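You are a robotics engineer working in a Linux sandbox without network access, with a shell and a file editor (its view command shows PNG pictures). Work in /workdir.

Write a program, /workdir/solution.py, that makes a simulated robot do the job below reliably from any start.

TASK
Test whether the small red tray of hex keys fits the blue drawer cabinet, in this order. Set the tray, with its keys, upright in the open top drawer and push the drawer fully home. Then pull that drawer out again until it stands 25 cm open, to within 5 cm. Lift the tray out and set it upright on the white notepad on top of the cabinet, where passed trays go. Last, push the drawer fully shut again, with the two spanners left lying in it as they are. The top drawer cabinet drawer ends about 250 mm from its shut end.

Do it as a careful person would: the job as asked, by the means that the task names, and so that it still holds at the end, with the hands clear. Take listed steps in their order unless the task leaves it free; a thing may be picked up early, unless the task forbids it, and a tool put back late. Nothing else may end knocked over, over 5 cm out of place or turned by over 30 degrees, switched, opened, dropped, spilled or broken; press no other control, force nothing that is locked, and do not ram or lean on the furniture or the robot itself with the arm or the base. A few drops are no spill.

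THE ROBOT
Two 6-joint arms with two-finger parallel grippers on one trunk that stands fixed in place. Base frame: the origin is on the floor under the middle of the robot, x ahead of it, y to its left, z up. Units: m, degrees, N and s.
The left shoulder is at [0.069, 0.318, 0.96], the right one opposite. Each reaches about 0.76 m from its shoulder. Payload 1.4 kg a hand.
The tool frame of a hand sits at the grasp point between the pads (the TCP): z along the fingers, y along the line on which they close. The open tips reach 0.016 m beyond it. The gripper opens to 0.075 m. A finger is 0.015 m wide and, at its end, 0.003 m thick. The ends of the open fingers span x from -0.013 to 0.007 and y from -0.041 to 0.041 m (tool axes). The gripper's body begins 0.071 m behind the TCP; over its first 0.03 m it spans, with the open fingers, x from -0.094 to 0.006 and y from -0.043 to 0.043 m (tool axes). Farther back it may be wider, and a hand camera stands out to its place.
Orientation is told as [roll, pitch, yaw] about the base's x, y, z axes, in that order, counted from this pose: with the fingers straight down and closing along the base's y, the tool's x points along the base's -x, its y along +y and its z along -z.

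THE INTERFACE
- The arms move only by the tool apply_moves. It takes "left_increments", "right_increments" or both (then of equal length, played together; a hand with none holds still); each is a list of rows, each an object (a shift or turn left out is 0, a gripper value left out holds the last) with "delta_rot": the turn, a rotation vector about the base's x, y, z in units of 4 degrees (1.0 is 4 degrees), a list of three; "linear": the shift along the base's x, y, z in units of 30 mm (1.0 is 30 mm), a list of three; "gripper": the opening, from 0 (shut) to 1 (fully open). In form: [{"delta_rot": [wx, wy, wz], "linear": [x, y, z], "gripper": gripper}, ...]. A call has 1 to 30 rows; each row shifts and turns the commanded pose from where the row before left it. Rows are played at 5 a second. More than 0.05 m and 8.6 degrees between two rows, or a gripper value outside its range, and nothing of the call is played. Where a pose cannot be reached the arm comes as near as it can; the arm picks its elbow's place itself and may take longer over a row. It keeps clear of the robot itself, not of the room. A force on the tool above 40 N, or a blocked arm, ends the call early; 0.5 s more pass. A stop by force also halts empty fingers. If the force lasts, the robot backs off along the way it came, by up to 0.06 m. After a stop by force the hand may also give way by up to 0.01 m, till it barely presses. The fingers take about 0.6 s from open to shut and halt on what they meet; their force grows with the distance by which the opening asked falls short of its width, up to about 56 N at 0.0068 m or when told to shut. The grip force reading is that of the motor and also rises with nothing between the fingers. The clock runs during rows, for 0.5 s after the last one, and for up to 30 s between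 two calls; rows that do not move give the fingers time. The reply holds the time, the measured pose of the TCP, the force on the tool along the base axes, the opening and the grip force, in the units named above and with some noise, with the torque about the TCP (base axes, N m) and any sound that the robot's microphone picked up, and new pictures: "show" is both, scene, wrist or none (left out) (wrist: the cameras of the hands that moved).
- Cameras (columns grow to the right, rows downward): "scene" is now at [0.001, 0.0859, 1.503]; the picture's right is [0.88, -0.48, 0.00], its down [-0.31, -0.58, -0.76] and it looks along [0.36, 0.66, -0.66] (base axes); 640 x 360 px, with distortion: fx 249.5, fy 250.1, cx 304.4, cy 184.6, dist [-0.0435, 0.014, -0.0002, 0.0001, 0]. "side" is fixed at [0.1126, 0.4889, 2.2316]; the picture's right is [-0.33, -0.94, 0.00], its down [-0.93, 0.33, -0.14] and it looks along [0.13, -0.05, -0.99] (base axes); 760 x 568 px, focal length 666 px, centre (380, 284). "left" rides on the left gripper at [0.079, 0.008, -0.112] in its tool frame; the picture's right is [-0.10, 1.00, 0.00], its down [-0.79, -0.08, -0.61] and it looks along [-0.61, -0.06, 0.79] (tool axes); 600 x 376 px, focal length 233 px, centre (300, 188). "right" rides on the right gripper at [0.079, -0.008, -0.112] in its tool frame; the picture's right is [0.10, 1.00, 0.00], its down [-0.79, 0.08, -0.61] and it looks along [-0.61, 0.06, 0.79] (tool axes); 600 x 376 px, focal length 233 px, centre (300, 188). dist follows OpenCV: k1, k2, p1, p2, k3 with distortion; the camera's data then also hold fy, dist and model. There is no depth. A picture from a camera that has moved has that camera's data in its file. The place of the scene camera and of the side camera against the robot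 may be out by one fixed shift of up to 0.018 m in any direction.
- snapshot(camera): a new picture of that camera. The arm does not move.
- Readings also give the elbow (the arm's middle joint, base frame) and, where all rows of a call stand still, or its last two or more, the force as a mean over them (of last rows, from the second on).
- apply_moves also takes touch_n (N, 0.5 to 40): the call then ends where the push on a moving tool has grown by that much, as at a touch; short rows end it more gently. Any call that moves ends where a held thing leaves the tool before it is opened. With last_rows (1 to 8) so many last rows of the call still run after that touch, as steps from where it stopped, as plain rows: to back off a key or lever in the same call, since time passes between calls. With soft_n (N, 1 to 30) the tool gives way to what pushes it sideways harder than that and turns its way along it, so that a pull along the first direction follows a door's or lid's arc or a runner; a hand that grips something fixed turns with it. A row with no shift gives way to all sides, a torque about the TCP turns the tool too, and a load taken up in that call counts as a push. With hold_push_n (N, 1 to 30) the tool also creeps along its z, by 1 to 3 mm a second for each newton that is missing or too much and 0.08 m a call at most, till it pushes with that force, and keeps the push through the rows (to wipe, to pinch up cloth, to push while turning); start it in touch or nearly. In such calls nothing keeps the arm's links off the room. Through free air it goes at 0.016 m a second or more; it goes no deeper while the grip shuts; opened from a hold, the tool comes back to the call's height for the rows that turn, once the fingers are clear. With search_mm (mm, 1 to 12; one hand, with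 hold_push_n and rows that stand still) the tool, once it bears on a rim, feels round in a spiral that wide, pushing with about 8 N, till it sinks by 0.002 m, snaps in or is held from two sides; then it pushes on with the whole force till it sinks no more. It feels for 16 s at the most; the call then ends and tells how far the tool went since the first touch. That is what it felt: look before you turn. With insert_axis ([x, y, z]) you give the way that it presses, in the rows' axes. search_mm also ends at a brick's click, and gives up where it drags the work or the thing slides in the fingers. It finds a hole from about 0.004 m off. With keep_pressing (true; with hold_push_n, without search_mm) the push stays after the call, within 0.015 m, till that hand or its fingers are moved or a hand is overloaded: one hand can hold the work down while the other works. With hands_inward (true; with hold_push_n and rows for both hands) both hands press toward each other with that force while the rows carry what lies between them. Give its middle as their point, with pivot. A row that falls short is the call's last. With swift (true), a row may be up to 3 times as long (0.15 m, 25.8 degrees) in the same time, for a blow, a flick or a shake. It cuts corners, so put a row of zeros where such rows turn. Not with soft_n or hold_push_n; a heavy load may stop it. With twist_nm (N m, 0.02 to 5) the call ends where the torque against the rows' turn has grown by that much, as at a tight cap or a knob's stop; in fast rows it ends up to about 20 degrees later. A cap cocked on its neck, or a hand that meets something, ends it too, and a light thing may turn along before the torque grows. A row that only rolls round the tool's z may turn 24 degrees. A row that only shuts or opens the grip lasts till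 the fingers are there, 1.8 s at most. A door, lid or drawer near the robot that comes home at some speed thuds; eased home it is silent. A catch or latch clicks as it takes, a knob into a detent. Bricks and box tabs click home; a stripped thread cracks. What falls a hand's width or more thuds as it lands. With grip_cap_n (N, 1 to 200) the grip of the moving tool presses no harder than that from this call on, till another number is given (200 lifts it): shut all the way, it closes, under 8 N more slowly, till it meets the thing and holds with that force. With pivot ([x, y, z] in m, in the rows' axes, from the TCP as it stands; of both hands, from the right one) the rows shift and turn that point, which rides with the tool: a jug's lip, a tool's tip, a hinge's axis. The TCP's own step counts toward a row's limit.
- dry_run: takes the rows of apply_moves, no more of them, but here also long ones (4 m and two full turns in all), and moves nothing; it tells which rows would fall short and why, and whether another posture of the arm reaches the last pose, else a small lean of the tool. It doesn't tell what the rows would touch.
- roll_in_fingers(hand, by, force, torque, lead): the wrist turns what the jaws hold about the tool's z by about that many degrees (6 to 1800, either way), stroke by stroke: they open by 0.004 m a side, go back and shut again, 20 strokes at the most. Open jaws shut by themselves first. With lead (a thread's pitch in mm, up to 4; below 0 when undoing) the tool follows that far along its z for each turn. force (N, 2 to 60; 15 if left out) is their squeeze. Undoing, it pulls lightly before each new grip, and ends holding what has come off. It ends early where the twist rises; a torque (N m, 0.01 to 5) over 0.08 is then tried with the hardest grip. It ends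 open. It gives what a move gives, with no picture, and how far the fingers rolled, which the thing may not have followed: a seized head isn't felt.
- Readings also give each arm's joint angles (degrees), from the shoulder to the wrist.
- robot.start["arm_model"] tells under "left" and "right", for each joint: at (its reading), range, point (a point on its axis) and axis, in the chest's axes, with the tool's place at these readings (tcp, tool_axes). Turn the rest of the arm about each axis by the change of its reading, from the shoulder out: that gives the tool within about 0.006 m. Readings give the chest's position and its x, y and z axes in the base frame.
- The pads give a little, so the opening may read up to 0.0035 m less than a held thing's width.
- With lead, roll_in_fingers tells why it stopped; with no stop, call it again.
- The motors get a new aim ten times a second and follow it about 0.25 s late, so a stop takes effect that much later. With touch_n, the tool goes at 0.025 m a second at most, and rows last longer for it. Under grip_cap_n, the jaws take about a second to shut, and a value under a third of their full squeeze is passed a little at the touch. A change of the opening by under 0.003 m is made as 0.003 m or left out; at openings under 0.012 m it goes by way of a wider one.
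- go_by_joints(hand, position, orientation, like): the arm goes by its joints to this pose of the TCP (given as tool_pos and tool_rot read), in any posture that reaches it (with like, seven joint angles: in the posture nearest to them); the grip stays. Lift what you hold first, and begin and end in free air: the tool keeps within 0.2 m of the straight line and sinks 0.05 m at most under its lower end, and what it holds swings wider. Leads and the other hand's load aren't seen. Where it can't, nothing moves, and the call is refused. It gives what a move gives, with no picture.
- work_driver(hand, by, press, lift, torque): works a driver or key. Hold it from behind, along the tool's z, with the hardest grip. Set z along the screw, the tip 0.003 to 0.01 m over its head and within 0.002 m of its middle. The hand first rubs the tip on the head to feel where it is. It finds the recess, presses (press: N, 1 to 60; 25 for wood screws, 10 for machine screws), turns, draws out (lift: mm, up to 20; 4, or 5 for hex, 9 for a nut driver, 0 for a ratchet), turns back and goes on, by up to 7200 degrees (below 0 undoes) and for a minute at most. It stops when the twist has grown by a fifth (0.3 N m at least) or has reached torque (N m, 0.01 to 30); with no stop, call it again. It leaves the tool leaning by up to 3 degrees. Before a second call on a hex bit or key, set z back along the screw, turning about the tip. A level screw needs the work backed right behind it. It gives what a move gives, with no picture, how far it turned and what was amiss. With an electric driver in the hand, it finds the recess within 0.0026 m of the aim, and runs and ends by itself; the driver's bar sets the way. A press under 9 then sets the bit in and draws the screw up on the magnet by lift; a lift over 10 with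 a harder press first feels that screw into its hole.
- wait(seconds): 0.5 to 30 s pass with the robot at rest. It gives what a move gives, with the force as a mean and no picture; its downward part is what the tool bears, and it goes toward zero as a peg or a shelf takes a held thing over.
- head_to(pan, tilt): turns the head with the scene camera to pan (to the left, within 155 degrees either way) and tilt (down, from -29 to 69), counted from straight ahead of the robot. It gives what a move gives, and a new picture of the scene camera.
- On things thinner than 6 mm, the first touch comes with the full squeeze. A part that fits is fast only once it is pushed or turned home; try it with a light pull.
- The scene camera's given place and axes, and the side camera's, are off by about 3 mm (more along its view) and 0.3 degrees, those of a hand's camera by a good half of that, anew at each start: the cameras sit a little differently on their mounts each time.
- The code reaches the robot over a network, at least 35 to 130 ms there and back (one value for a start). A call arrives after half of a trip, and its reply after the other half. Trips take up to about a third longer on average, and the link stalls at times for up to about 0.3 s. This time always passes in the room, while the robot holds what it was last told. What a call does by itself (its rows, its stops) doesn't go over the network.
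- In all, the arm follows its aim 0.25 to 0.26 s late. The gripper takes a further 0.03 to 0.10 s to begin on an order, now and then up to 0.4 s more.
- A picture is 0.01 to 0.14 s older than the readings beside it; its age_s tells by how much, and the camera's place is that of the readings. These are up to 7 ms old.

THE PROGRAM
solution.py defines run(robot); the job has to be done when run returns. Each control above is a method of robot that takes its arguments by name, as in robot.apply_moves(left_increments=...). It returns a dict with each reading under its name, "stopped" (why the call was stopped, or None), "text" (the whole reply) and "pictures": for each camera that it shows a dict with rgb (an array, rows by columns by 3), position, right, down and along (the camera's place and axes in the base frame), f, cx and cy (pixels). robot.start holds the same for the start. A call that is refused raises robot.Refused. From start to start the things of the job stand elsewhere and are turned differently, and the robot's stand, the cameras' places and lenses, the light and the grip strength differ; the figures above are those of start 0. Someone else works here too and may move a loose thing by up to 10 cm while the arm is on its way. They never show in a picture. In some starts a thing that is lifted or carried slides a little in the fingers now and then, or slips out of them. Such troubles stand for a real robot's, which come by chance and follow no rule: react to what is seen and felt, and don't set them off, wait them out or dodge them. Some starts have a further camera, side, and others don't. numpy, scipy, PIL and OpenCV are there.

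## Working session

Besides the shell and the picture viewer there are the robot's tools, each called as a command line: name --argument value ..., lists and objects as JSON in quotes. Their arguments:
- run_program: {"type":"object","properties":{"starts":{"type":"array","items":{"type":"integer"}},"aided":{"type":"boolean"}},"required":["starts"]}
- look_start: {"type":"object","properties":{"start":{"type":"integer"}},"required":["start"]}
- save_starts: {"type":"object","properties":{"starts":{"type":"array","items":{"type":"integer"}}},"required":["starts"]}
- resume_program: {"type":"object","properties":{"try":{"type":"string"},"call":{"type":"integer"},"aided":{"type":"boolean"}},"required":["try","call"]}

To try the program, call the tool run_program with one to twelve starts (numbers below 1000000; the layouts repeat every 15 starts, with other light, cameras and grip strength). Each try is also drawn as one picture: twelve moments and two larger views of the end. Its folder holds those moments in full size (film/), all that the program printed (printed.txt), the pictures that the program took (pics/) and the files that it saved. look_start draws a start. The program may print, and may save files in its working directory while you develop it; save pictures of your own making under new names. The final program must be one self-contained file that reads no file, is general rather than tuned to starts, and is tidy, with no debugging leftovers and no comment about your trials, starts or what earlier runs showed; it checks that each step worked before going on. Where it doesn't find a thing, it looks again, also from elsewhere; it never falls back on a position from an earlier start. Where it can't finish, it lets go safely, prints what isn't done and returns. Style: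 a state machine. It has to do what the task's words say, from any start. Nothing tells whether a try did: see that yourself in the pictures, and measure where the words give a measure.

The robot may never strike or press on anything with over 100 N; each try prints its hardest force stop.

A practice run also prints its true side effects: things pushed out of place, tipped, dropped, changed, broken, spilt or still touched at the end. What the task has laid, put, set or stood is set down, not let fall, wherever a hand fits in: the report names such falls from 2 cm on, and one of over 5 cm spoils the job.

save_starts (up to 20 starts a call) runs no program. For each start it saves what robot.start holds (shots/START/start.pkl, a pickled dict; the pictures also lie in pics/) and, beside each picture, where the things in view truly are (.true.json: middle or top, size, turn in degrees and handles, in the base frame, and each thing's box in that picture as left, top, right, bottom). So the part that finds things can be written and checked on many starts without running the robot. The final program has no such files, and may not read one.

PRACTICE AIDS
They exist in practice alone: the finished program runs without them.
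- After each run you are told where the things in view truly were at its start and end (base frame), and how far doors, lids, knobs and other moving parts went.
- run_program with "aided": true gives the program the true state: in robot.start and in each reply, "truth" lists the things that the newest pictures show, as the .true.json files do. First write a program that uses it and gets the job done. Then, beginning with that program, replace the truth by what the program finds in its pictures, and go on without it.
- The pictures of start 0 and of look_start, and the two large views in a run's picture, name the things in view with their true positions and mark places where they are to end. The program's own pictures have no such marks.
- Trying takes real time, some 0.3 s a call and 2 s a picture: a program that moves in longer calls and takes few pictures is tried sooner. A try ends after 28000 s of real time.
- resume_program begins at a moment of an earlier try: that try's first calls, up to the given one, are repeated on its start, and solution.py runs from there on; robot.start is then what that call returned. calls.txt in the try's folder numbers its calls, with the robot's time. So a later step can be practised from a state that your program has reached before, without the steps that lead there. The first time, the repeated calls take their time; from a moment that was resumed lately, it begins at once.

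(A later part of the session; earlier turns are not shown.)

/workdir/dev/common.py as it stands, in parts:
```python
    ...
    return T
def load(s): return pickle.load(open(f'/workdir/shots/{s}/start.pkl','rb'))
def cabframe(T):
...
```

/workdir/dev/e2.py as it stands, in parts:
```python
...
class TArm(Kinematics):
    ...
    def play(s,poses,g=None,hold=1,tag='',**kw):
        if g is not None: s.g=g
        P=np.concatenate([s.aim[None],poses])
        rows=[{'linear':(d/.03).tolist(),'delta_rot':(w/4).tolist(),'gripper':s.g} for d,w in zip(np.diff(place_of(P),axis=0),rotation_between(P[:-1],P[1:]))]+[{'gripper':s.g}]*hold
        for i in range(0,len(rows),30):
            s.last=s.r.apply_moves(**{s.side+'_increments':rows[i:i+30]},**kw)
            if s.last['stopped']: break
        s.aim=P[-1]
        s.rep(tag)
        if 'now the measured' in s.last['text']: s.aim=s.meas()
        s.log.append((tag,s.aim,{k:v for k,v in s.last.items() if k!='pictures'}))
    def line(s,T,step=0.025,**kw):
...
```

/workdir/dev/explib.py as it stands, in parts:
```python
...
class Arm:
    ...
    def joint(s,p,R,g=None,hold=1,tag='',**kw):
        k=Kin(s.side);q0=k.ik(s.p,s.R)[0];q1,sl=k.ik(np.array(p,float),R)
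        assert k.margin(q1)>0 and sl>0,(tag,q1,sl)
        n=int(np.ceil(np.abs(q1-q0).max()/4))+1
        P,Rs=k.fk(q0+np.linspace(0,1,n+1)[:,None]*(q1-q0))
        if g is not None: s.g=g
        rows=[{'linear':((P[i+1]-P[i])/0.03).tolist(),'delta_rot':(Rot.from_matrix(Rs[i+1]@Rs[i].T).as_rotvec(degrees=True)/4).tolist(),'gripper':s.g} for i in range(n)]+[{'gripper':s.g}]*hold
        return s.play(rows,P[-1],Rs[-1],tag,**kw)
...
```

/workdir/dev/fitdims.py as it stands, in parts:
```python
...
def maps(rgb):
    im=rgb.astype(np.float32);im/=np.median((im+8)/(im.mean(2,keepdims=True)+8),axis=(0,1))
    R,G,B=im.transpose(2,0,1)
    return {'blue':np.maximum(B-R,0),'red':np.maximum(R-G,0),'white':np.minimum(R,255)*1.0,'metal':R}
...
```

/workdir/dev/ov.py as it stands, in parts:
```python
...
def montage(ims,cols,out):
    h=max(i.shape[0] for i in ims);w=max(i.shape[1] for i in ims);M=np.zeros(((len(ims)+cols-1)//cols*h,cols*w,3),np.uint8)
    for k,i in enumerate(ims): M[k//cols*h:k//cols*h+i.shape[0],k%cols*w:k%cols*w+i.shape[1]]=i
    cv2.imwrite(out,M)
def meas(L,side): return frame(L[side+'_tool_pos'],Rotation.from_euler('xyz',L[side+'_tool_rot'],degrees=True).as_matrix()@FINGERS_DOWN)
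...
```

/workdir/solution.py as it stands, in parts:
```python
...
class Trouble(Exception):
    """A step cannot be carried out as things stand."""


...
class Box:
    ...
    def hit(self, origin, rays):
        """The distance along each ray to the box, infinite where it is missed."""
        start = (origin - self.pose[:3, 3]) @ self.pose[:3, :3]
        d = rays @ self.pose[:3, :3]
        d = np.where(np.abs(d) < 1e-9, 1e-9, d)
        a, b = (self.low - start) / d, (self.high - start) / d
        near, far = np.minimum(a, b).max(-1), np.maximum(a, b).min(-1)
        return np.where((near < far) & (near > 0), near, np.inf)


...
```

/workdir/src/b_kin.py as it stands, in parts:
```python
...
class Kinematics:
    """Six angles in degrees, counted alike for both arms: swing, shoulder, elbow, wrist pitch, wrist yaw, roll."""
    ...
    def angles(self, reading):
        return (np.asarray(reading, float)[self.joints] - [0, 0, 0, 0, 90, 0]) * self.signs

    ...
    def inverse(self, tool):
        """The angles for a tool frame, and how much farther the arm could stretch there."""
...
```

```bash
cd /workdir; cat > dev/lag.py <<'E'
exec(open('/workdir/dev/ov.py').read().split("if __name__")[0])
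np.set_printoptions(precision=2,suppress=True,linewidth=200)
for s in (1,0,3):
    d=pickle.load(open(glob.glob(f'runs/005_start{s}/w*.pkl')[0],'rb'));k=Kinematics(d['start'],d['side'])
    if s==1: print(k.limits,k.base,k.offset)
    prev=None
    for tag,aim,L in pickle.load(open(f'runs/005_start{s}/log.pkl','rb')):
        qa=k.inverse(aim)[0];qm=k.angles(L[d['side']+'_joint angles']);qi=k.inverse(meas(L,d['side']))[0]
        print(s,f'{tag:5s}','q',qa.round().astype(int),'aim-meas',qa-qm,'ik-read',qi-qm,'F',L.get(d['side']+'_mean force'))
E
python dev/lag.py; grep -n "TEXT" -r runs/003_start1/printed.txt | cut -c1-600 | head; python - <<'E'
import pickle
L=pickle.load(open('/workdir/runs/005_start1/log.pkl','rb'))
print(L[3][2]['text']); print(L[3][2].keys())
E
```

```text
[[-148.  -88.    2.  -88.  -88. -118.]
 [ 173.  118.  175.   88.   88.  118.]] [ 0.06 -0.3   0.96] 0.020000249998437514
1 up    q [ 0  4 98 77  0  0] aim-meas [ 0.18 -0.56 -0.43  0.4  -0.    0.08] ik-read [ 0.01  0.08 -0.08  0.1   0.    0.01] F None
1 park  q [-50 -45 115  70   0   0] aim-meas [-0.8  0.   0.1 -0.2 -0.3 -0.2] ik-read [-0.06 -0.05  0.1  -0.05 -0.11 -0.09] F None
1 p0    q [-6 20 75 47 27 30] aim-meas [ 0.25  0.69 -0.54 -0.35  0.52  0.43] ik-read [ 0.01  0.03  0.04 -0.06  0.04 -0.01] F [-6.51, -0.25, -3.29]
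1 p2    q [-27  39  43  81 -42 -65] aim-meas [-0.25  0.76 -0.64  0.3  -0.69 -0.2 ] ik-read [-0.05  0.1  -0.25  0.14 -0.1   0.01] F [-5.1, 4.23, -3.11]
1 p3    q [-25  34  61  62 -46 -60] aim-meas [ 0.36 -0.72  0.19 -0.2  -0.4   0.2 ] ik-read [ 0.01 -0.06  0.11 -0.12  0.02  0.09] F [6.57, -4.7, 2.15]
1 p4    q [-12  27  57  66  -6 -11] aim-meas [ 0.18 -0.59 -0.6   0.37  0.07  0.29] ik-read [-0.04 -0.01 -0.02 -0.07  0.    0.02] F [1.33, -0.9, -1.2]
1 p5    q [-10   3 105  17   4   3] aim-meas [ 0.12 -0.67  0.79 -1.11  0.2   0.34] ik-read [-0.07  0.07 -0.01 -0.07 -0.1  -0.05] F [4.57, -1.71, 1.61]
1 p6    q [ 3 31 54 45  0  0] aim-meas [ 0.25  0.59 -0.11  0.12 -0.   -0.2 ] ik-read [-0.02  0.03  0.03 -0.06 -0.01  0.04] F [-8.31, -0.97, -4.7]
1 p7    q [ 3 40 52 36  0  0] aim-meas [ 0.25  0.8  -0.57 -0.03  0.1  -0.  ] ik-read [-0.03  0.1  -0.13  0.04  0.06  0.05] F [-0.63, -0.23, 0.32]
1 p8    q [-2 33 82  3 -5 88] aim-meas [-0.07 -0.22  0.34  0.28 -0.49  0.4 ] ik-read [-0.04  0.07 -0.07 -0.02  0.01  0.03] F [5.67, -0.03, 1.58]
1 p9    q [  8  33  82   3   5 -88] aim-meas [ 0.36  0.68 -0.56  0.38  0.29 -0.3 ] ik-read [ 0.05  0.13 -0.05  0.01  0.02  0.08] F [-5.03, -1.26, -0.3]
1 p10   q [ 16  17  92  25 -22 -20] aim-meas [-0.08  0.43  0.51  0.44 -0.81 -0.02] ik-read [ 0.01  0.02 -0.09  0.01 -0.02 -0.06] F [0.77, -0.48, 1.71]
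1 p11   q [ 17  23 103   8 -21 -19] aim-meas [ 0.1   1.04 -0.34 -0.11 -0.32  0.18] ik-read [ 0.02 -0.02 -0.07 -0.03  0.04  0.07] F [0.44, -0.19, 2.01]
1 p12   q [23 44 49 77  1  8] aim-meas [ 0.26  0.75 -0.71  0.37  0.16  0.43] ik-read [-0.03 -0.02 -0.07 -0.03 -0.03  0.04] F [-7.34, -3.94, -2.79]
1 p13   q [ 66  55  96 -49  80 102] aim-meas [ 0.06  0.81 -0.18 -0.81 -0.15 -0.94] ik-read [ 0.01  0.02  0.   -0.06 -0.03 -0.09] F [-0.43, 0.58, 2.2]
1 p14   q [ 67  71  60 -27  82 -76] aim-meas [ 0.22  1.05 -1.81  2.68  0.08  1.28] ik-read [-0.02  0.02 -0.05 -0.34 -0.01 -0.28] F [-2.66, -5.18, 2.23]
0 up    q [62 21 76 82  0 62] aim-meas [ 0.14 -0.45 -0.38  0.19 -0.04  0.24] ik-read [ 0.02 -0.    0.12 -0.09 -0.02  0.03] F None
0 park  q [ 50 -45 115  70   0   0] aim-meas [-0.9 -0.2  0.4 -0.3 -0.4 -0.8] ik-read [-0.07  0.    0.04 -0.04 -0.04 -0.01] F None
0 p0    q [38 26 68 41 -5 -5] aim-meas [-0.3   0.33 -0.23 -0.6  -0.43 -0.35] ik-read [ 0.02 -0.03  0.08  0.03 -0.12 -0.03] F [-5.28, -3.55, -3.21]
0 p5    q [ 30  20  82  32 -35 -30] aim-meas [ 0.   -0.48 -0.17  0.07 -0.25 -0.36] ik-read [ 0.04 -0.09  0.16 -0.13 -0.    0.06] F [4.41, 3.2, 1.56]
0 p6    q [68 31 54 45  0  0] aim-meas [ 0.17  0.58  0.15 -0.43  0.5   0.3 ] ik-read [-0.03 -0.07  0.19 -0.12 -0.03  0.03] F [-3.02, -7.57, -4.36]
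0 p7    q [68 40 52 36  0  0] aim-meas [ 0.07  1.1  -0.73 -0.48  0.1  -0.  ] ik-read [-0.03 -0.01  0.15 -0.05 -0.02 -0.02] F [-2.3, -5.64, -1.82]
0 p10   q [ 47  27  72  79 -50 -88] aim-meas [-0.02  0.65  0.09  0.48 -0.37 -0.55] ik-read [ 0.03 -0.08  0.1  -0.18 -0.04  0.09] F [0.38, 0.78, 1.5]
0 p11   q [ 48  28  89  59 -50 -85] aim-meas [ 0.43  0.62  0.02  0.05 -0.3   0.11] ik-read [ 0.06 -0.05  0.05 -0.12  0.03  0.11] F [0.88, 0.02, 1.79]
0 p12   q [ 59  22  83  67  -7 -46] aim-meas [ 0.21 -0.52 -0.52  0.45  0.13  0.15] ik-read [ 0.05 -0.04  0.13 -0.09 -0.02  0.02] F [1.36, 0.15, -1.28]
3 up    q [-44   4  98  78   0 -44] aim-meas [-0.09 -0.2  -0.78  0.18  0.04 -0.09] ik-read [ 0.05 -0.05  0.05 -0.09  0.02  0.05] F None
3 park  q [-50 -45 115  70   0   0] aim-meas [ 0.6  0.   0.5 -0.6  0.9  0.9] ik-read [ 0.17  0.03  0.08 -0.1   0.04  0.11] F None
3 p0    q [-2 16 80 48 29 33] aim-meas [ 0.36  0.48  0.16 -0.79  0.67  0.36] ik-read [ 0.01  0.08 -0.06 -0.03  0.13  0.04] F [-5.12, -0.91, -3.13]
3 p2    q [-24  29  60  72 -41 -62] aim-meas [-0.27  0.74 -0.78  0.65 -0.6  -0.85] ik-read [ 0.03  0.13 -0.06  0.03 -0.05 -0.01] F [-4.47, 3.26, -3.05]
3 p3    q [-22  27  73  55 -45 -57] aim-meas [ 0.23 -0.85  0.3  -0.16 -0.57  0.16] ik-read [ 0.04 -0.03  0.07 -0.08 -0.05  0.02] F [5.64, -4.05, 1.71]
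3 p4    q [-9 21 66 63 -4 -8] aim-meas [ 0.19 -0.6  -0.57  0.37  0.31  0.26] ik-read [ 0.03  0.01  0.02 -0.08 -0.02 -0.03] F [0.16, -0.83, -1.95]
3 p5    q [ -5  -1 109  17   8   5] aim-meas [ 0.1  -0.57  0.45 -0.51  0.07  0.28] ik-read [ 0.08  0.2  -0.15  0.03  0.1   0.02] F [4.57, -0.61, 1.19]
3 p6    q [ 1 31 54 45  0  0] aim-meas [ 0.24  0.96 -0.92  0.75 -0.2  -0.3 ] ik-read [-0.01  0.06 -0.12  0.05 -0.02  0.01] F [-7.73, -0.61, -4.36]
3 p7    q [ 1 40 52 36  0  0] aim-meas [ 0.24  0.68 -0.29 -0.69 -0.2  -0.3 ] ik-read [ 0.05  0.11 -0.17  0.06  0.05 -0.02] F [-7.92, -0.13, -3.14]
3 p8    q [-5 33 82  3 -5 88] aim-meas [-0.08 -0.51  0.58 -0.57 -0.69  0.5 ] ik-read [ 0.07  0.07 -0.09 -0.01  0.05 -0.06] F [7.99, 0.06, 1.09]
3 p9    q [  6  33  82   3   5 -88] aim-meas [ 0.25  0.99 -0.52  0.23  0.59 -0.4 ] ik-read [ 0.    0.06 -0.06 -0.02  0.02  0.02] F [-6.14, -1.05, -0.82]
3 p10   q [  6  14  94  29 -29 -28] aim-meas [-0.01  0.69  0.36  0.46 -0.63  0.29] ik-read [-0.02  0.06 -0.07 -0.04 -0.01 -0.03] F [-0.59, -0.26, 0.91]
3 p11   q [  7  20 106  11 -28 -27] aim-meas [ 0.    0.89  0.28 -0.43 -0.11  0.35] ik-read [-0.    0.09 -0.08  0.03 -0.02 -0.02] F [0.02, -1.01, 2.15]
3 p12   q [15 37 62 71  0  0] aim-meas [ 0.08  0.87 -0.49  0.42  0.2   0.18] ik-read [-0.06  0.14 -0.01 -0.03 -0.03  0.04] F [-3.08, -1.01, -0.99]
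3 p13   q [ 62  47 116 -64  76  98] aim-meas [ 0.01  1.32  0.42 -2.34 -0.04 -1.23] ik-read [-0.04  0.1  -0.04 -0.21 -0.03 -0.1 ] F [0.2, -0.01, 2.48]
3 p14   q [ 64  58  88 -47  79 -80] aim-meas [ 0.15  1.15 -0.57 -0.14  0.27 -0.56] ik-read [-0.06 -0.02 -0.07  0.23 -0.06  0.14] F [-2.39, -5.31, 2.28]
clock: 27.1
left_tool_pos: [0.1844, 0.4034, 1.0734]
left_tool_rot: [0.3, -39.7, 39.5]
left_contact_force: [-1.5, 1.5, 2.6]
left_mean force: [-0.47, 1.15, 1.41]
left_moment: [-0.07, 0.06, -0.07]
left_finger_gap: 0.075
left_grip_force: 0.0
left_joint angles: [-39.5, -45.2, 0.0, 115.1, 70.4, 90.2, -0.1]
left_elbow: [-0.0691, 0.1931, 1.1459]
right_tool_pos: [0.5142, -0.4369, 1.0425]
right_tool_rot: [-0.6, -44.6, 45.3]
right_contact_force: [-5.0, 4.8, -3.8]
right_mean force: [-5.1, 4.23, -3.11]
right_moment: [-0.05, -0.03, -0.05]
right_finger_gap: 0.075
right_grip_force: 0.1
right_joint angles: [-26.5, 38.0, 0.0, 43.9, 80.3, 48.5, -64.8]
right_elbow: [0.2229, -0.381, 1.1679]
right joints allow a turn about the tool's z of: [30.0, -50.0]
chest position: [-0.0002, -0.0, 0.96]
chest axes: [[1.0, 0.0, 0.0], [0.0, 1.0, 0.0], [0.0, 0.0, 1.0]]
head pan, tilt: [-12.9, 35.5]
dict_keys(['stopped', 'text', 'clock', 'left_tool_pos', 'left_tool_rot', 'left_contact_force', 'left_mean force', 'left_moment', 'left_finger_gap', 'left_grip_force', 'left_joint angles', 'left_elbow', 'right_tool_pos', 'right_tool_rot', 'right_contact_force', 'right_mean force', 'right_moment', 'right_finger_gap', 'right_grip_force', 'right_joint angles', 'right_elbow', "right joints allow a turn about the tool's z of", 'chest position', 'chest axes', 'head pan, tilt', 'truth'])
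```

```bash
cd /workdir; cat > dev/zoom.py <<'E'
exec(open('/workdir/dev/ov.py').read().split("if __name__")[0])
def crop(f,x0,y0,w,h,s,rot=True):
    im=pickle.load(open(f,'rb'))['pic']['rgb'][y0:y0+h,x0:x0+w,::-1]
    im=cv2.resize(im,None,fx=s,fy=s,interpolation=cv2.INTER_CUBIC)
    return im[::-1,::-1] if rot else im
if __name__=='__main__':
  R='runs/005_start1/'
  montage([crop(R+'w00.pkl',290,50,220,120,4),crop(R+'w02.pkl',190,55,220,120,4),crop(R+'w05.pkl',220,75,220,120,4),crop(R+'w14.pkl',200,130,220,120,4),crop(R+'w13.pkl',0,220,220,120,4),crop(R+'w12.pkl',380,256,220,120,4)],2,'dev/z.png')
E
python dev/zoom.py
```

```text
(no output)
```

View /workdir/dev/z.png

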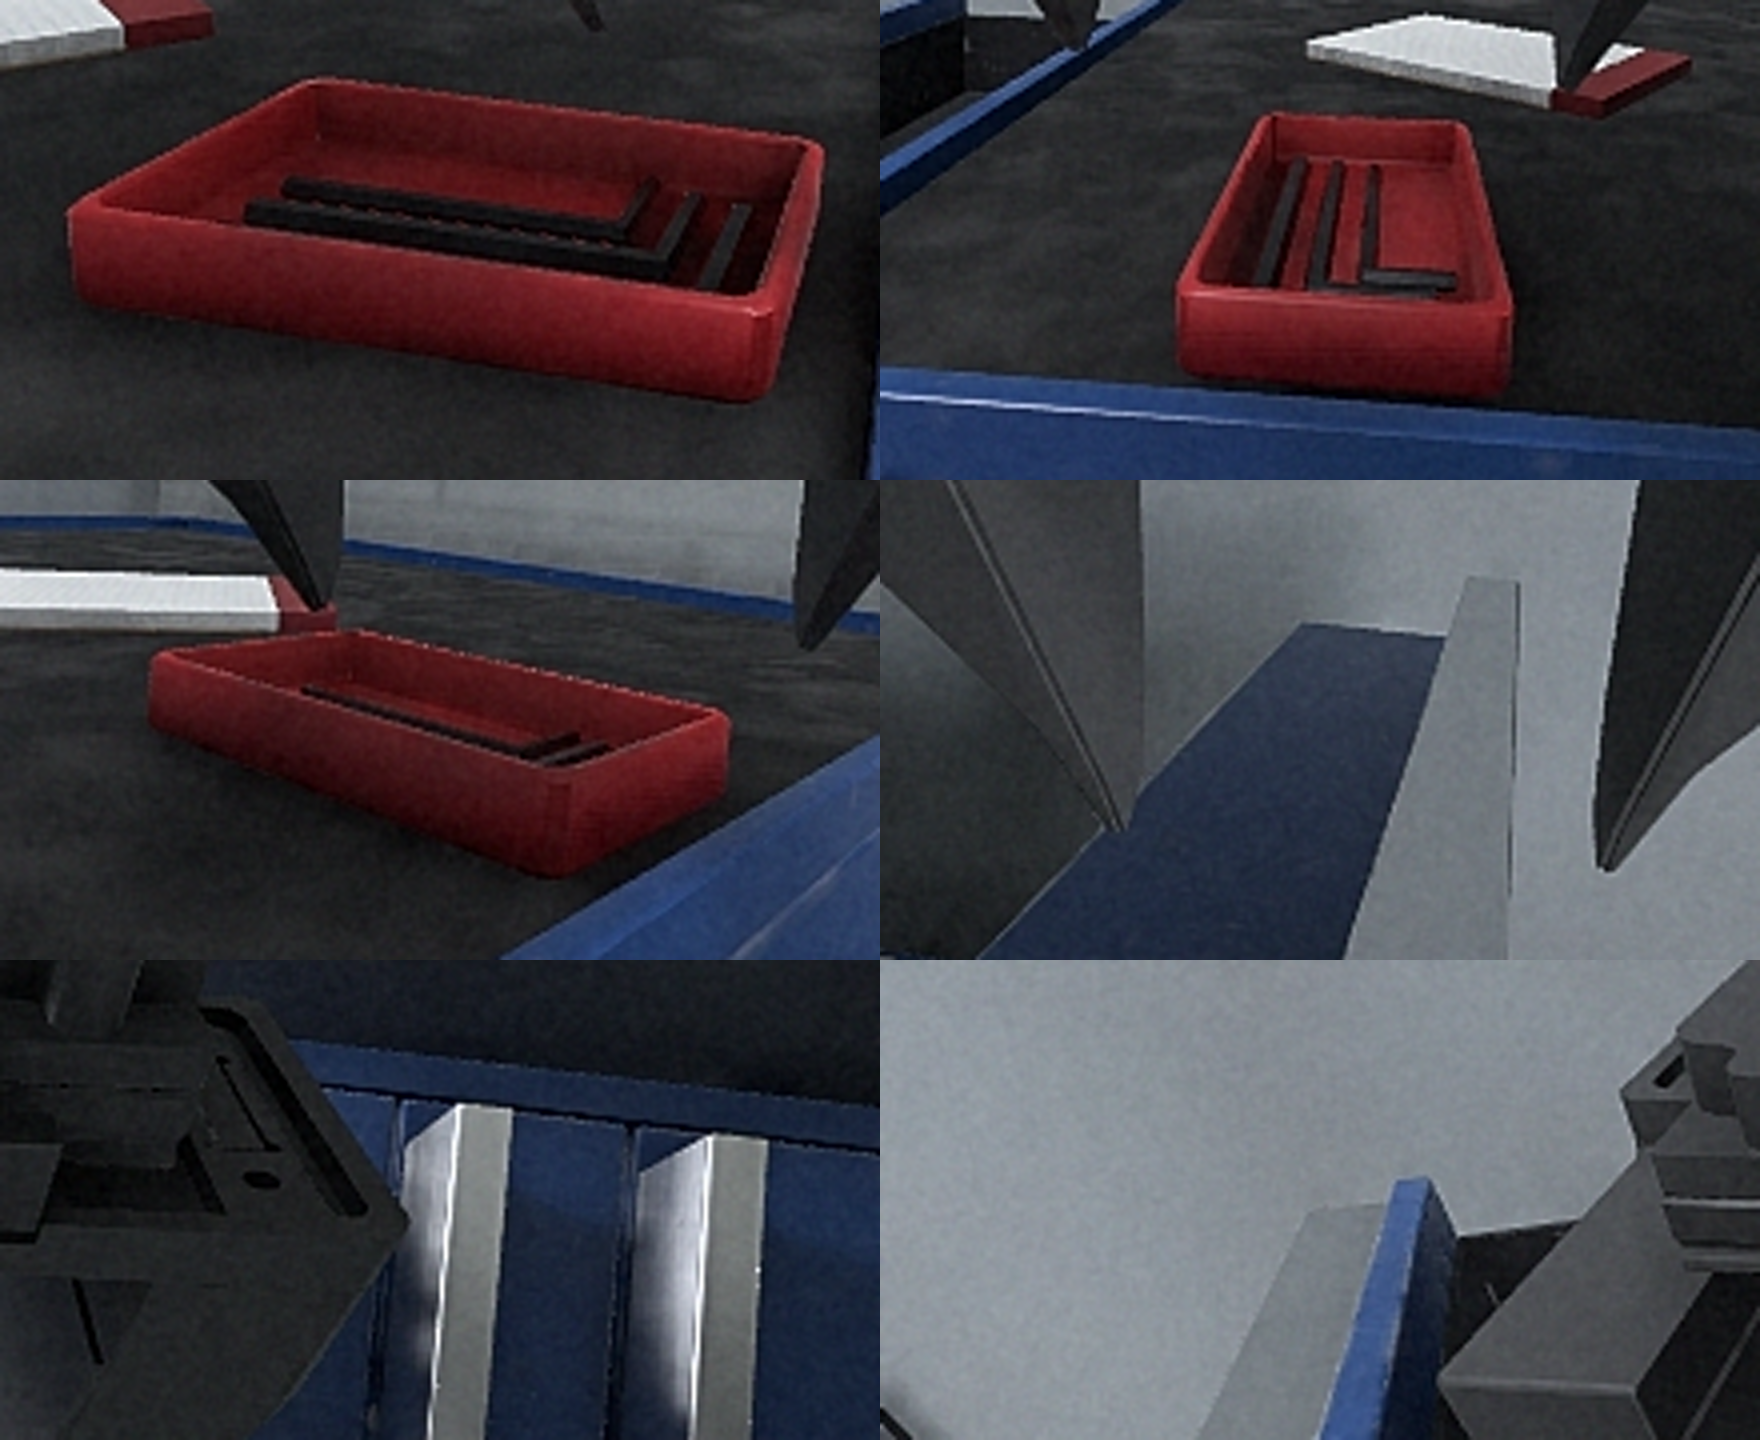

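```bash
cd /workdir; mkdir -p old; cp -r src old/src1; cat > src/a_geom.py <<'E'
"""Tests whether the tray of hex keys fits the top drawer, then sets it on the notepad."""
import enum
import itertools

import cv2
import numpy as np
from scipy import ndimage
from scipy.sparse.csgraph import dijkstra
from scipy.spatial.transform import Rotation

# Sizes in metres. The cabinet's frame lies on the floor under the middle of its front, with x to the right
# and y into the cabinet. The frames of the tray and the notepad lie in the middle of their undersides.
TOP_Z, RIM_Z, BEAM_Z = 0.960, 0.970, 0.925
HALF_WIDTH, DEPTH, RIM = 0.340, 0.460, 0.0085
FRONT_HALF, FRONT_THICK, FRONT_Z = 0.317, 0.0135, (0.821, 0.920)
RAIL_HALF, RAIL_OUT, RAIL_Z = 0.292, 0.034, (0.895, 0.918)
INSIDE_HALF, FLOOR_Z, SIDE_Z = 0.300, 0.837, 0.912
TRAVEL, TEST_OPENING = 0.375, 0.25
TRAY, TRAY_WALL = np.array([0.120, 0.064, 0.018]), 0.004
PAD, BINDING = np.array([0.105, 0.148, 0.008]), 0.022

UP = np.array([0.0, 0.0, 1.0])
FINGERS_DOWN = np.diag([-1.0, 1.0, -1.0])


class Trouble(Exception):
    """A step cannot be carried out as things stand."""


# ---------------------------------------------------------------------------------------------------------
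# Geometry. Angles are in degrees, poses are 4 x 4 matrices, and most functions take arrays of them.
# ---------------------------------------------------------------------------------------------------------
def length(v):
    return np.linalg.norm(v, axis=-1)


def unit(v):
    return v / np.maximum(length(v), 1e-12)[..., None]


def dot(a, b):
    return (a * b).sum(-1)


def wrap(angle, period=360.0):
    return (angle + period / 2) % period - period / 2


def grid(*axes):
    return [g.ravel() for g in np.meshgrid(*axes, indexing="ij")]


def vector(x, y, z):
    return np.stack(np.broadcast_arrays(x, y, z), -1).astype(float)


def turn(axis, degrees):
    a = np.radians(np.asarray(degrees, float))
    i, j = (axis + 1) % 3, (axis + 2) % 3
    m = np.zeros(a.shape + (3, 3))
    m[..., axis, axis] = 1
    m[..., i, i] = m[..., j, j] = np.cos(a)
    m[..., j, i], m[..., i, j] = np.sin(a), -np.sin(a)
    return m


def frame(position=(0, 0, 0), rotation=np.eye(3)):
    position, rotation = np.asarray(position, float), np.asarray(rotation, float)
    t = np.zeros(np.broadcast_shapes(position.shape[:-1], rotation.shape[:-2]) + (4, 4))
    t[..., :3, :3], t[..., :3, 3], t[..., 3, 3] = rotation, position, 1
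    return t


def flat(x, y, z, yaw):
    return frame(vector(x, y, z), turn(2, yaw))


def invert(t):
    r = np.swapaxes(t[..., :3, :3], -1, -2)
    return frame(-(r @ t[..., :3, 3:])[..., 0], r)


def apply(t, points):
    return np.asarray(points, float) @ np.swapaxes(t[..., :3, :3], -1, -2) + t[..., None, :3, 3]


def place_of(t):
    return t[..., :3, 3]


def shifted(t, shift):
    return frame(place_of(t) + shift, t[..., :3, :3])


def bearing(v):
    return np.degrees(np.arctan2(v[..., 1], v[..., 0]))


def yaw_of(t):
    return bearing(t[..., :3, 0])


def tilt_of(t):
    return np.degrees(np.arccos(np.clip(t[..., 2, 2], -1, 1)))


def levelled(t, z):
    return flat(t[0, 3], t[1, 3], z, yaw_of(t))


def rotation_between(a, b):
    """The rotation vector, in base axes, that turns frame a into frame b."""
    return Rotation.from_matrix(b[..., :3, :3] @ np.swapaxes(a[..., :3, :3], -1, -2)).as_rotvec(degrees=True)


def blend(a, b, count):
    """Frames along the straight way from a to b, both included."""
    f = np.linspace(0, 1, count)[:, None]
    return frame(place_of(a) + f * (place_of(b) - place_of(a)),
                 Rotation.from_rotvec(f * rotation_between(a, b), degrees=True).as_matrix() @ a[:3, :3])


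class Box:
    def __init__(self, pose, low, high, colour="", part=""):
        self.pose, self.colour, self.part = pose, colour, part
        self.low, self.high = np.minimum(low, high).astype(float), np.maximum(low, high).astype(float)

    def distance(self, points):
        local = (points - place_of(self.pose)) @ self.pose[:3, :3]
        d = np.maximum(self.low - local, local - self.high)
        return length(np.maximum(d, 0)) + np.minimum(d.max(-1), 0)

    def hit(self, origin, rays):
        """The distance along each ray to the box, infinite where it is missed."""
        start = (origin - place_of(self.pose)) @ self.pose[:3, :3]
        d = rays @ self.pose[:3, :3]
        d = np.where(np.abs(d) < 1e-9, 1e-9, d)
        a, b = (self.low - start) / d, (self.high - start) / d
        near, far = np.minimum(a, b).max(-1), np.maximum(a, b).min(-1)
        return np.where((near < far) & (near > 0), near, np.inf)


def distance_to(boxes, points):
    return np.min([box.distance(points) for box in boxes], axis=0)


def cabinet_boxes(pose):
    w = HALF_WIDTH
    shapes = [([-w, 0, BEAM_Z], [w, DEPTH, TOP_Z - 1e-4], "blue"),
              ([-w + RIM, RIM, BEAM_Z + 0.01], [w - RIM, DEPTH - RIM, TOP_Z], "dark"),
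              ([-w, DEPTH - RIM, BEAM_Z], [w, DEPTH, RIM_Z], "blue"),
              ([-w, 0, 0], [w, DEPTH, FRONT_Z[0] - 0.003], "blue"),
              ([-RAIL_HALF, -RAIL_OUT, 0], [RAIL_HALF, 0, FRONT_Z[0] - 0.005], "mixed")]
    for s in (-1, 1):
        shapes += [([s * w, 0, BEAM_Z], [s * (w - RIM), DEPTH, RIM_Z], "blue"),
                   ([s * w, 0, 0], [s * (FRONT_HALF + 0.003), DEPTH, BEAM_Z], "blue")]
    return [Box(pose, *shape, "cabinet") for shape in shapes]


def drawer_boxes(pose):
    w, sheet = INSIDE_HALF, 0.004
    shapes = [([-FRONT_HALF, 0, FRONT_Z[0]], [FRONT_HALF, FRONT_THICK, FRONT_Z[1]], "blue"),
              ([-RAIL_HALF, -RAIL_OUT, RAIL_Z[1] - sheet], [RAIL_HALF, 0, RAIL_Z[1]], "metal"),
              ([-RAIL_HALF, -RAIL_OUT, RAIL_Z[0]], [RAIL_HALF, sheet - RAIL_OUT, RAIL_Z[1]], "metal"),
              ([-w, FRONT_THICK, FRONT_Z[0] + sheet], [w, 0.42, FLOOR_Z], "dark"),
              ([-w, FRONT_THICK, FLOOR_Z], [w, FRONT_THICK + sheet, SIDE_Z], "dark")]
    shapes += [([s * w, FRONT_THICK, FRONT_Z[0] + sheet], [s * (w + sheet), 0.42, SIDE_Z], "dark") for s in (-1, 1)]
    return [Box(pose, *shape, "drawer") for shape in shapes]


def tray_boxes(pose):
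    return [Box(pose, TRAY * [-0.5, -0.5, 0], TRAY * [0.5, 0.5, 1], "red", "tray")]


def pad_boxes(pose):
    x, y, z = PAD * [0.5, 0.5, 1]
    return [Box(pose, [-x, -y, 0], [x, y - BINDING, z], "white", "pad"),
            Box(pose, [-x, y - BINDING, 0], [x, y, z], "red", "pad")]


def room_boxes(cabinet):
    """Space beside and behind the cabinet that is left to walls, benches and what stands on them."""
    return [Box(cabinet, [HALF_WIDTH + 0.01, -0.15, 0], [1.5, 0.6, 0.92]),
            Box(cabinet, [HALF_WIDTH + 0.09, 0.25, 0], [1.5, 0.6, 1.06]),
            Box(cabinet, [-1.5, -0.6, 0], [-HALF_WIDTH - 0.02, 0.6, 2]),
            Box(cabinet, [-1.5, DEPTH + 0.02, 0], [1.5, 1, 2])]


SHAPES = {"cabinet": cabinet_boxes, "drawer": drawer_boxes, "tray": tray_boxes, "pad": pad_boxes}


E
cat > src/b_kin.py <<'E'
# ---------------------------------------------------------------------------------------------------------
# The arms
# ---------------------------------------------------------------------------------------------------------
UPPER_ARM, FOREARM, FOREARM_BEND, HAND_LINK = 0.264, 0.25224, 13.76, 0.074
WRIST_TO_TCP = np.array([0.044, 0.0, 0.1663])
FULL_GAP = 0.075
FINGER_CORNER, FINGER_END = np.array([0.007, 0.0, 0.016]), np.array([-0.002, 0.0, 0.016])
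PALM_POINTS = np.array(list(itertools.product((-0.094, -0.044, 0.006), (-0.05, 0.0, 0.05), (-0.071, -0.1))))
HAND_BALLS = np.array([[0.086, 0.009, -0.1215, 0.0145], [0.086, -0.009, -0.1215, 0.0145], [0.05, 0, -0.1215, 0.008],
                       [0.015, 0, -0.1215, 0.008], [-0.088, 0, -0.108, 0.018], [-0.044, 0, -0.12, 0.032],
                       [-0.044, 0, -0.15, 0.032], [-0.044, 0, -0.18, 0.034]])
TRUNK = [Box(np.eye(4), [-0.07, -0.41, 0.0], [0.17, 0.41, 0.90]),
         Box(np.eye(4), [-0.07, -0.04, 0.0], [0.01, 0.04, 1.6]),
         Box(np.eye(4), [-0.12, -0.13, 1.42], [0.12, 0.13, 1.7])]
FOLDED = np.array([0.0, -45.0, 115.0, 70.0, 0.0, 0.0])
FRICTION = np.array([0.15, 0.5, 0.4, 0.3, 0.3, 0.25])


def finger_points(gap, side):
    """Points on the edges of one finger, in the tool frame, from its end to its root."""
    points = []
    for f in (0.0, 0.15, 0.3, 0.5, 0.75, 1.0):
        for x, thickening in ((FINGER_CORNER[0], 0.024), (-0.011 - 0.08 * f, 0.01)):
            points += [[x, side * (gap / 2 + y), FINGER_END[2] - 0.082 * f] for y in (0, 0.003 + thickening * f)]
    return np.array(points)


def hand_pose(point, at, heading, lean, roll=0.0):
    """The tool with one of its points at a place, leaning from straight down toward a heading, then rolled."""
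    return frame(at, turn(2, heading) @ turn(1, -np.asarray(lean)) @ FINGERS_DOWN @ turn(2, roll)) @ frame(-point)


def backed(tool, back, up=0.0):
    return shifted(tool, up * UP - back * tool[..., :3, 2])


class Kinematics:
    """Six angles, counted alike for both arms: swing, shoulder, elbow, wrist pitch, wrist yaw and roll."""

    def __init__(self, start, side):
        model = start["arm_model"][side]
        ranges = np.array([ends for ends in model["range"] if ends[1] > ends[0]])
        signs = [-1, 1, 1, 1, -1, -1] if side == "left" else 1
        self.limits = np.sort((ranges.T - [0, 0, 0, 0, 90, 0]) * signs, axis=0)
        self.limits[0, 2] = FOREARM_BEND + 6
        swing, shoulder = np.add(model["point"][:2], start["chest position"])
        self.base = np.array([swing[0], swing[1], shoulder[2]])
        self.offset = length((shoulder - swing)[:2])
        self.error = np.zeros(6)

    def chain(self, q):
        """The tool's frame, the shoulder, elbow and wrist, and the wrist's outer motor."""
        swing, shoulder, elbow, pitch, yaw, roll = np.moveaxis(np.radians(q)[..., None], -2, 0)
        out = np.cos(swing) * [1, 0, 0] + np.sin(swing) * [0, 1, 0]

        def along(angle):
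            return np.sin(angle) * out + np.cos(angle) * UP

        joints = [self.base + self.offset * out]
        joints.append(joints[0] + UPPER_ARM * along(shoulder))
        joints.append(joints[1] + FOREARM * along(shoulder + elbow - np.radians(FOREARM_BEND)))
        link, axis = along(shoulder + elbow + pitch), along(shoulder + elbow + pitch + np.pi / 2)
        z = np.cos(yaw) * link - np.sin(yaw) * np.cross(UP, out)
        x = np.cos(roll) * axis + np.sin(roll) * np.cross(z, axis)
        axes = np.stack([x, np.cross(z, x), z], -1)
        centre = joints[2] + HAND_LINK * link
        return frame(centre + axes @ WRIST_TO_TCP, axes), joints, centre - 0.06 * axis - 0.015 * link

    def forward(self, q):
        return self.chain(q)[0]

    def solve(self, tool):
        """The angles for a tool frame, and how much farther the arm could stretch there."""
        centre = place_of(tool) - tool[..., :3, :3] @ WRIST_TO_TCP - self.base
        out = unit(centre * [1, 1, 0])
        x, z = tool[..., :3, 0], tool[..., :3, 2]
        link = wrap(np.arctan2(dot(z, out), z[..., 2]) - 0.75 * np.pi, 2 * np.pi) + 0.75 * np.pi
        axis = np.cos(link)[..., None] * out - np.sin(link)[..., None] * UP
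        r = dot(centre, out) - self.offset - HAND_LINK * np.sin(link)
        h = centre[..., 2] - HAND_LINK * np.cos(link)
        bend = np.arccos(np.clip((r * r + h * h - UPPER_ARM ** 2 - FOREARM ** 2) / (2 * UPPER_ARM * FOREARM), -1, 1))
        shoulder = np.arctan2(r, h) - np.arctan2(FOREARM * np.sin(bend), UPPER_ARM + FOREARM * np.cos(bend))
        elbow = bend + np.radians(FOREARM_BEND)
        q = np.stack([np.arctan2(out[..., 1], out[..., 0]), shoulder, elbow, link - shoulder - elbow,
                      -np.arcsin(np.clip(dot(z, np.cross(UP, out)), -1, 1)),
                      np.arctan2(dot(x, np.cross(z, axis)), dot(x, axis))], -1)
        return np.degrees(q), UPPER_ARM + FOREARM - np.hypot(r, h)

    def inverse(self, tool):
        return self.solve(tool)[0]

    def ease(self, tool):
        """How far a tool frame lies within reach, in metres of stretch; a degree of joint range counts 2 mm."""
        q, stretch = self.solve(tool)
        spare = np.minimum(q - self.error - self.limits[0], self.limits[1] - q + self.error).min(-1)
        return np.where(stretch < 0, stretch - 0.015, np.minimum(stretch, 0.002 * spare))

    def clearance(self, q, boxes, gap=FULL_GAP, finger_ends=True):
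        """The least distance of the arm from the boxes; the ends of the fingers may be left out."""
        tool, (shoulder, elbow, wrist), motor = self.chain(q)
        corners = np.vstack([finger_points(gap, s)[0 if finger_ends else 12:] for s in (1, -1)] + [PALM_POINTS])
        links = [motor] + [elbow + f * (wrist - elbow) for f in np.linspace(0, 1, 6)]
        links += [elbow + f * (shoulder - elbow) for f in (0.2, 0.4, 0.6)]
        centres = np.concatenate([apply(tool, np.vstack([corners, HAND_BALLS[:, :3]])), np.stack(links, -2)], -2)
        radii = np.concatenate([np.zeros(len(corners)), HAND_BALLS[:, 3], np.full(len(links), 0.042)])
        return (distance_to(boxes, centres) - radii).min(-1)

    def margins(self, tools, boxes, gap=FULL_GAP):
        """Ease and clearance for each of some sequences of tool frames, at the worst of the sequence."""
        ease = self.ease(tools).min(-1)
        room = np.full(ease.shape, -1.0)
        if (ease > 0).any():
            room[ease > 0] = self.clearance(self.inverse(tools[ease > 0]), boxes, gap, finger_ends=False).min(-1)
        return ease, room

    def route(self, start, goal, boxes, gap):
        """The shortest way from posture to posture that keeps clear of the boxes, through a few likely ones."""
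        ends = np.array([start, goal])
        nodes = [start, goal]
        for tool, (back, up) in itertools.product(self.forward(ends), itertools.product((0, .05, .1), (0, .05, .12))):
            if back + up > 0 and self.ease(backed(tool, back, up)) > 0.003:
                nodes.append(self.inverse(backed(tool, back, up)))
        for swing, fold, end in itertools.product(np.linspace(start[0], goal[0], 3),
                                                  (FOLDED[1:4], (-15, 95, 45), (5, 70, 30), (10, 90, -10)), ends):
            nodes.append([swing, *fold, *end[4:]])
        nodes = np.array(nodes)
        costs = length((nodes[:, None] - nodes) * [1.3, 1.3, 1, 0.7, 0.5, 0.3]) + 5
        at_ends = self.clearance(ends, boxes, gap) - 0.003
        ways = {}
        while True:
            previous = dijkstra(costs, indices=1, return_predecessors=True)[1]
            if previous[0] < 0:
                raise Trouble("there is no free way for the arm")
            legs = [(0, previous[0])]
            while legs[-1][1] != 1:
                legs.append((legs[-1][1], previous[legs[-1][1]]))
            for a, b in set(legs) - set(ways):
                way = ways[a, b] = np.linspace(nodes[a], nodes[b], int(np.abs(nodes[a] - nodes[b]).max() / 2) + 2)
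                wanted = np.minimum((at_ends + 0.0005 * np.abs(way[:, None] - ends).max(-1)).min(-1), 0.03)
                if (self.clearance(way, boxes, gap) < wanted).any():
                    costs[a, b] = costs[b, a] = np.inf
            if all(np.isfinite(costs[leg]) for leg in legs):
                return np.vstack([ways[leg] for leg in legs])


class Arm(Kinematics):
    """Moves one arm. Postures are the true ones: the readings plus the error that the hand camera has shown."""

    def __init__(self, robot, side):
        super().__init__(robot.start, side)
        self.robot, self.side, self.reply = robot, side, robot.start
        self.aim = self.read_pose
        self.gap_asked = self.gap

    @property
    def read_pose(self):
        rotation = Rotation.from_euler("xyz", self.reply[self.side + "_tool_rot"], degrees=True).as_matrix()
        return frame(self.reply[self.side + "_tool_pos"], rotation @ FINGERS_DOWN)

    @property
    def gap(self):
        return self.reply[self.side + "_finger_gap"]

    @property
    def q(self):
        return self.inverse(self.read_pose) + self.error

    @property
    def pose(self):
        return self.forward(self.q)

    def play(self, aims, **options):
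        """Plays one call of rows through these commanded frames, and tells why it was stopped, if it was."""
        frames = np.concatenate([self.aim[None], aims])
        shifts, turns = np.diff(place_of(frames), axis=0) / 0.03, rotation_between(frames[:-1], frames[1:]) / 4
        rows = [{"linear": shift.tolist(), "delta_rot": spin.tolist(), "gripper": min(self.gap_asked / FULL_GAP, 1)}
                for shift, spin in zip(shifts, turns)]
        self.reply = self.robot.apply_moves(**{self.side + "_increments": rows}, **options)
        strayed = length(place_of(self.read_pose) - place_of(aims[-1])) > 0.04
        if strayed and not self.reply["stopped"]:
            self.reply["stopped"] = "the rows fell short"
        self.aim = self.read_pose if self.reply["stopped"] else aims[-1]
        return self.reply["stopped"]

    def follow(self, path, speed, touch=None):
        """Goes along postures, easing in and out, at a top speed in m/s. Tells whether a touch ended it."""
        path = np.vstack([self.q, path])
        frames = self.forward(path)
        steps = np.maximum(length(np.diff(place_of(frames), axis=0)),
                           0.005 * length(rotation_between(frames[:-1], frames[1:])))
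        covered = np.concatenate([[0], np.cumsum(steps + 1e-9)])
        count = int(covered[-1] / (0.2 * speed) * (1 if touch else np.pi / 2)) + 1
        calls = -(-count // 29)
        t = np.linspace(0, 1, -(-count // calls) + 1)[1:]
        t = t if touch else (1 - np.cos(np.pi * t)) / 2
        # The joints trail their command by their friction, so each is led by that much the way that it last moves.
        last = path[-1] - path[max(0, np.searchsorted(covered, covered[-1] - 0.02) - 1)]
        lag, way = self.inverse(self.aim) - self.inverse(self.read_pose), np.sign(last)
        lead = way * np.clip(way * lag, FRICTION, 5 * FRICTION if covered[-1] < 0.03 else FRICTION)
        lead = np.where(np.abs(last) > 0.15 * FRICTION, lead, lag)
        for call in range(calls):
            at = np.append(call + t, call + 1) / calls * covered[-1]
            q = np.transpose([np.interp(at, covered, joint) for joint in path.T]) - self.error + lead
            stopped = self.play(self.forward(np.clip(q, *self.limits)), **({"touch_n": touch} if touch else {}))
            if stopped and not touch:
                raise Trouble(f"the {self.side} arm was stopped: {stopped}")
            if stopped:
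                return True
        return False

    def glide(self, *targets, speed=0.08, touch=None):
        """Goes in straight lines through tool frames."""
        frames = np.concatenate([blend(a, b, 12)[1:] for a, b in zip((self.pose,) + targets, targets)])
        if self.ease(frames).min() < min(self.ease(self.pose) - 0.002, -0.004):
            raise Trouble("the way is out of the arm's reach")
        return self.follow(self.inverse(frames), speed, touch)

    def settle(self, target, within=0.0012):
        """Goes to a tool frame and corrects what the soft joints leave over."""
        for _ in range(5):
            if length(place_of(self.pose) - place_of(target)) < within and length(rotation_between(self.pose, target)) < 1:
                break
            self.glide(target, speed=0.06)

    def travel(self, goal, boxes):
        self.follow(self.route(self.q, goal, boxes, self.gap), speed=0.17)

    def set_gap(self, gap):
        self.gap_asked = gap
        self.play(np.array([self.aim] * 4))


E
cat > src/c_see.py <<'E'
# ---------------------------------------------------------------------------------------------------------
# Seeing: the things are coloured boxes. Templates find them, then their outlines are fitted to the pictures.
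# ---------------------------------------------------------------------------------------------------------
def camera_pose(picture):
    axes = np.column_stack([picture["right"], picture["down"], picture["along"]])
    return frame(picture["position"], Rotation.from_matrix(axes).as_matrix())


class View:
    """One picture, its colour maps and its camera."""

    def __init__(self, picture):
        self.pose = camera_pose(picture)
        self.focal = np.array([picture["f"], picture.get("fy", picture["f"])])
        self.centre = np.array([picture["cx"], picture["cy"]]) - 0.5
        self.dist = np.zeros(5) if picture.get("dist") is None else np.array(picture["dist"], float)
        rgb = picture["rgb"].astype(np.float32)
        self.size = np.array(rgb.shape[1::-1])
        shares = (rgb + 8) / (rgb.mean(2, keepdims=True) + 8)
        rgb /= np.median(shares[np.ptp(shares, axis=2) <= np.percentile(np.ptp(shares, axis=2), 60)], axis=0)
        r, g, b = rgb.transpose(2, 0, 1)
        self.maps = {"red": np.maximum(r - g, 0), "blue": np.maximum(b - r, 0), "white": rgb.min(2)}
        r, g, b = cv2.GaussianBlur(rgb, (0, 0), 0.8).transpose(2, 0, 1)
        self.light = (r + g + b) / 3
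        self.red = (r - np.maximum(g, b)) / (r + g + 30) > 0.14
        self.blue = (b - r) / (b + r + 30) > 0.14
        self.hidden = np.zeros(self.light.shape, np.uint8)

    def bend(self, xy):
        k1, k2, p1, p2, k3 = self.dist
        x, y = xy[..., 0], xy[..., 1]
        r2 = np.minimum(x * x + y * y, 4.0)
        g = 1 + r2 * (k1 + r2 * (k2 + r2 * k3))
        return np.stack([x * g + 2 * p1 * x * y + p2 * (r2 + 2 * x * x),
                         y * g + p1 * (r2 + 2 * y * y) + 2 * p2 * x * y], -1)

    def project(self, points, pose=None):
        local = apply(invert(self.pose if pose is None else pose), points)
        return self.bend(local[..., :2] / np.maximum(local[..., 2:], 1e-4)) * self.focal + self.centre

    def rays(self, pixels):
        xy = seen = (pixels - self.centre) / self.focal
        for _ in range(8):
            xy = xy + seen - self.bend(xy)
        return unit(vector(xy[..., 0], xy[..., 1], 1) @ self.pose[:3, :3].T)

    @staticmethod
    def sample(image, pixels, order=1):
        return ndimage.map_coordinates(image, [pixels[..., 1], pixels[..., 0]], order=order, output=np.float32)

    def shows(self, pixels):
        return ((pixels > 2) & (pixels < self.size - 3)).all(-1) & (self.sample(self.hidden, pixels, 0) == 0)

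    def hide(self, points, margin):
        """Marks the convex shape of these points, and some pixels round it, as covered by the robot."""
        points = points[apply(invert(self.pose), points)[:, 2] > 0.01]
        if len(points):
            hull = cv2.convexHull(np.clip(self.project(points), -5000, 5000).astype(np.int32))
            cv2.fillConvexPoly(self.hidden, hull, 1)
            cv2.polylines(self.hidden, [hull], True, 1, 2 * int(margin))

    def cast(self, boxes, rays):
        """How far each ray goes, and the colour that it meets."""
        distances = np.array([box.hit(place_of(self.pose), rays) for box in boxes])
        nearest = distances.min(0)
        return nearest, np.where(np.isfinite(nearest), np.array([box.colour for box in boxes])[distances.argmin(0)], "")


class Plan:
    """A view laid flat on a level rectangle, as seen from above."""

    def __init__(self, view, pose, xs, ys, z, cell, boxes=()):
        self.view, self.pose, self.z, self.cell = view, pose, z, cell
        self.x, self.y = np.meshgrid(np.arange(*xs, cell), np.arange(*ys, cell), indexing="ij")
        points = apply(pose, vector(self.x, self.y, z).reshape(-1, 3))
        self.pixels = view.project(points).reshape(self.x.shape + (2,))
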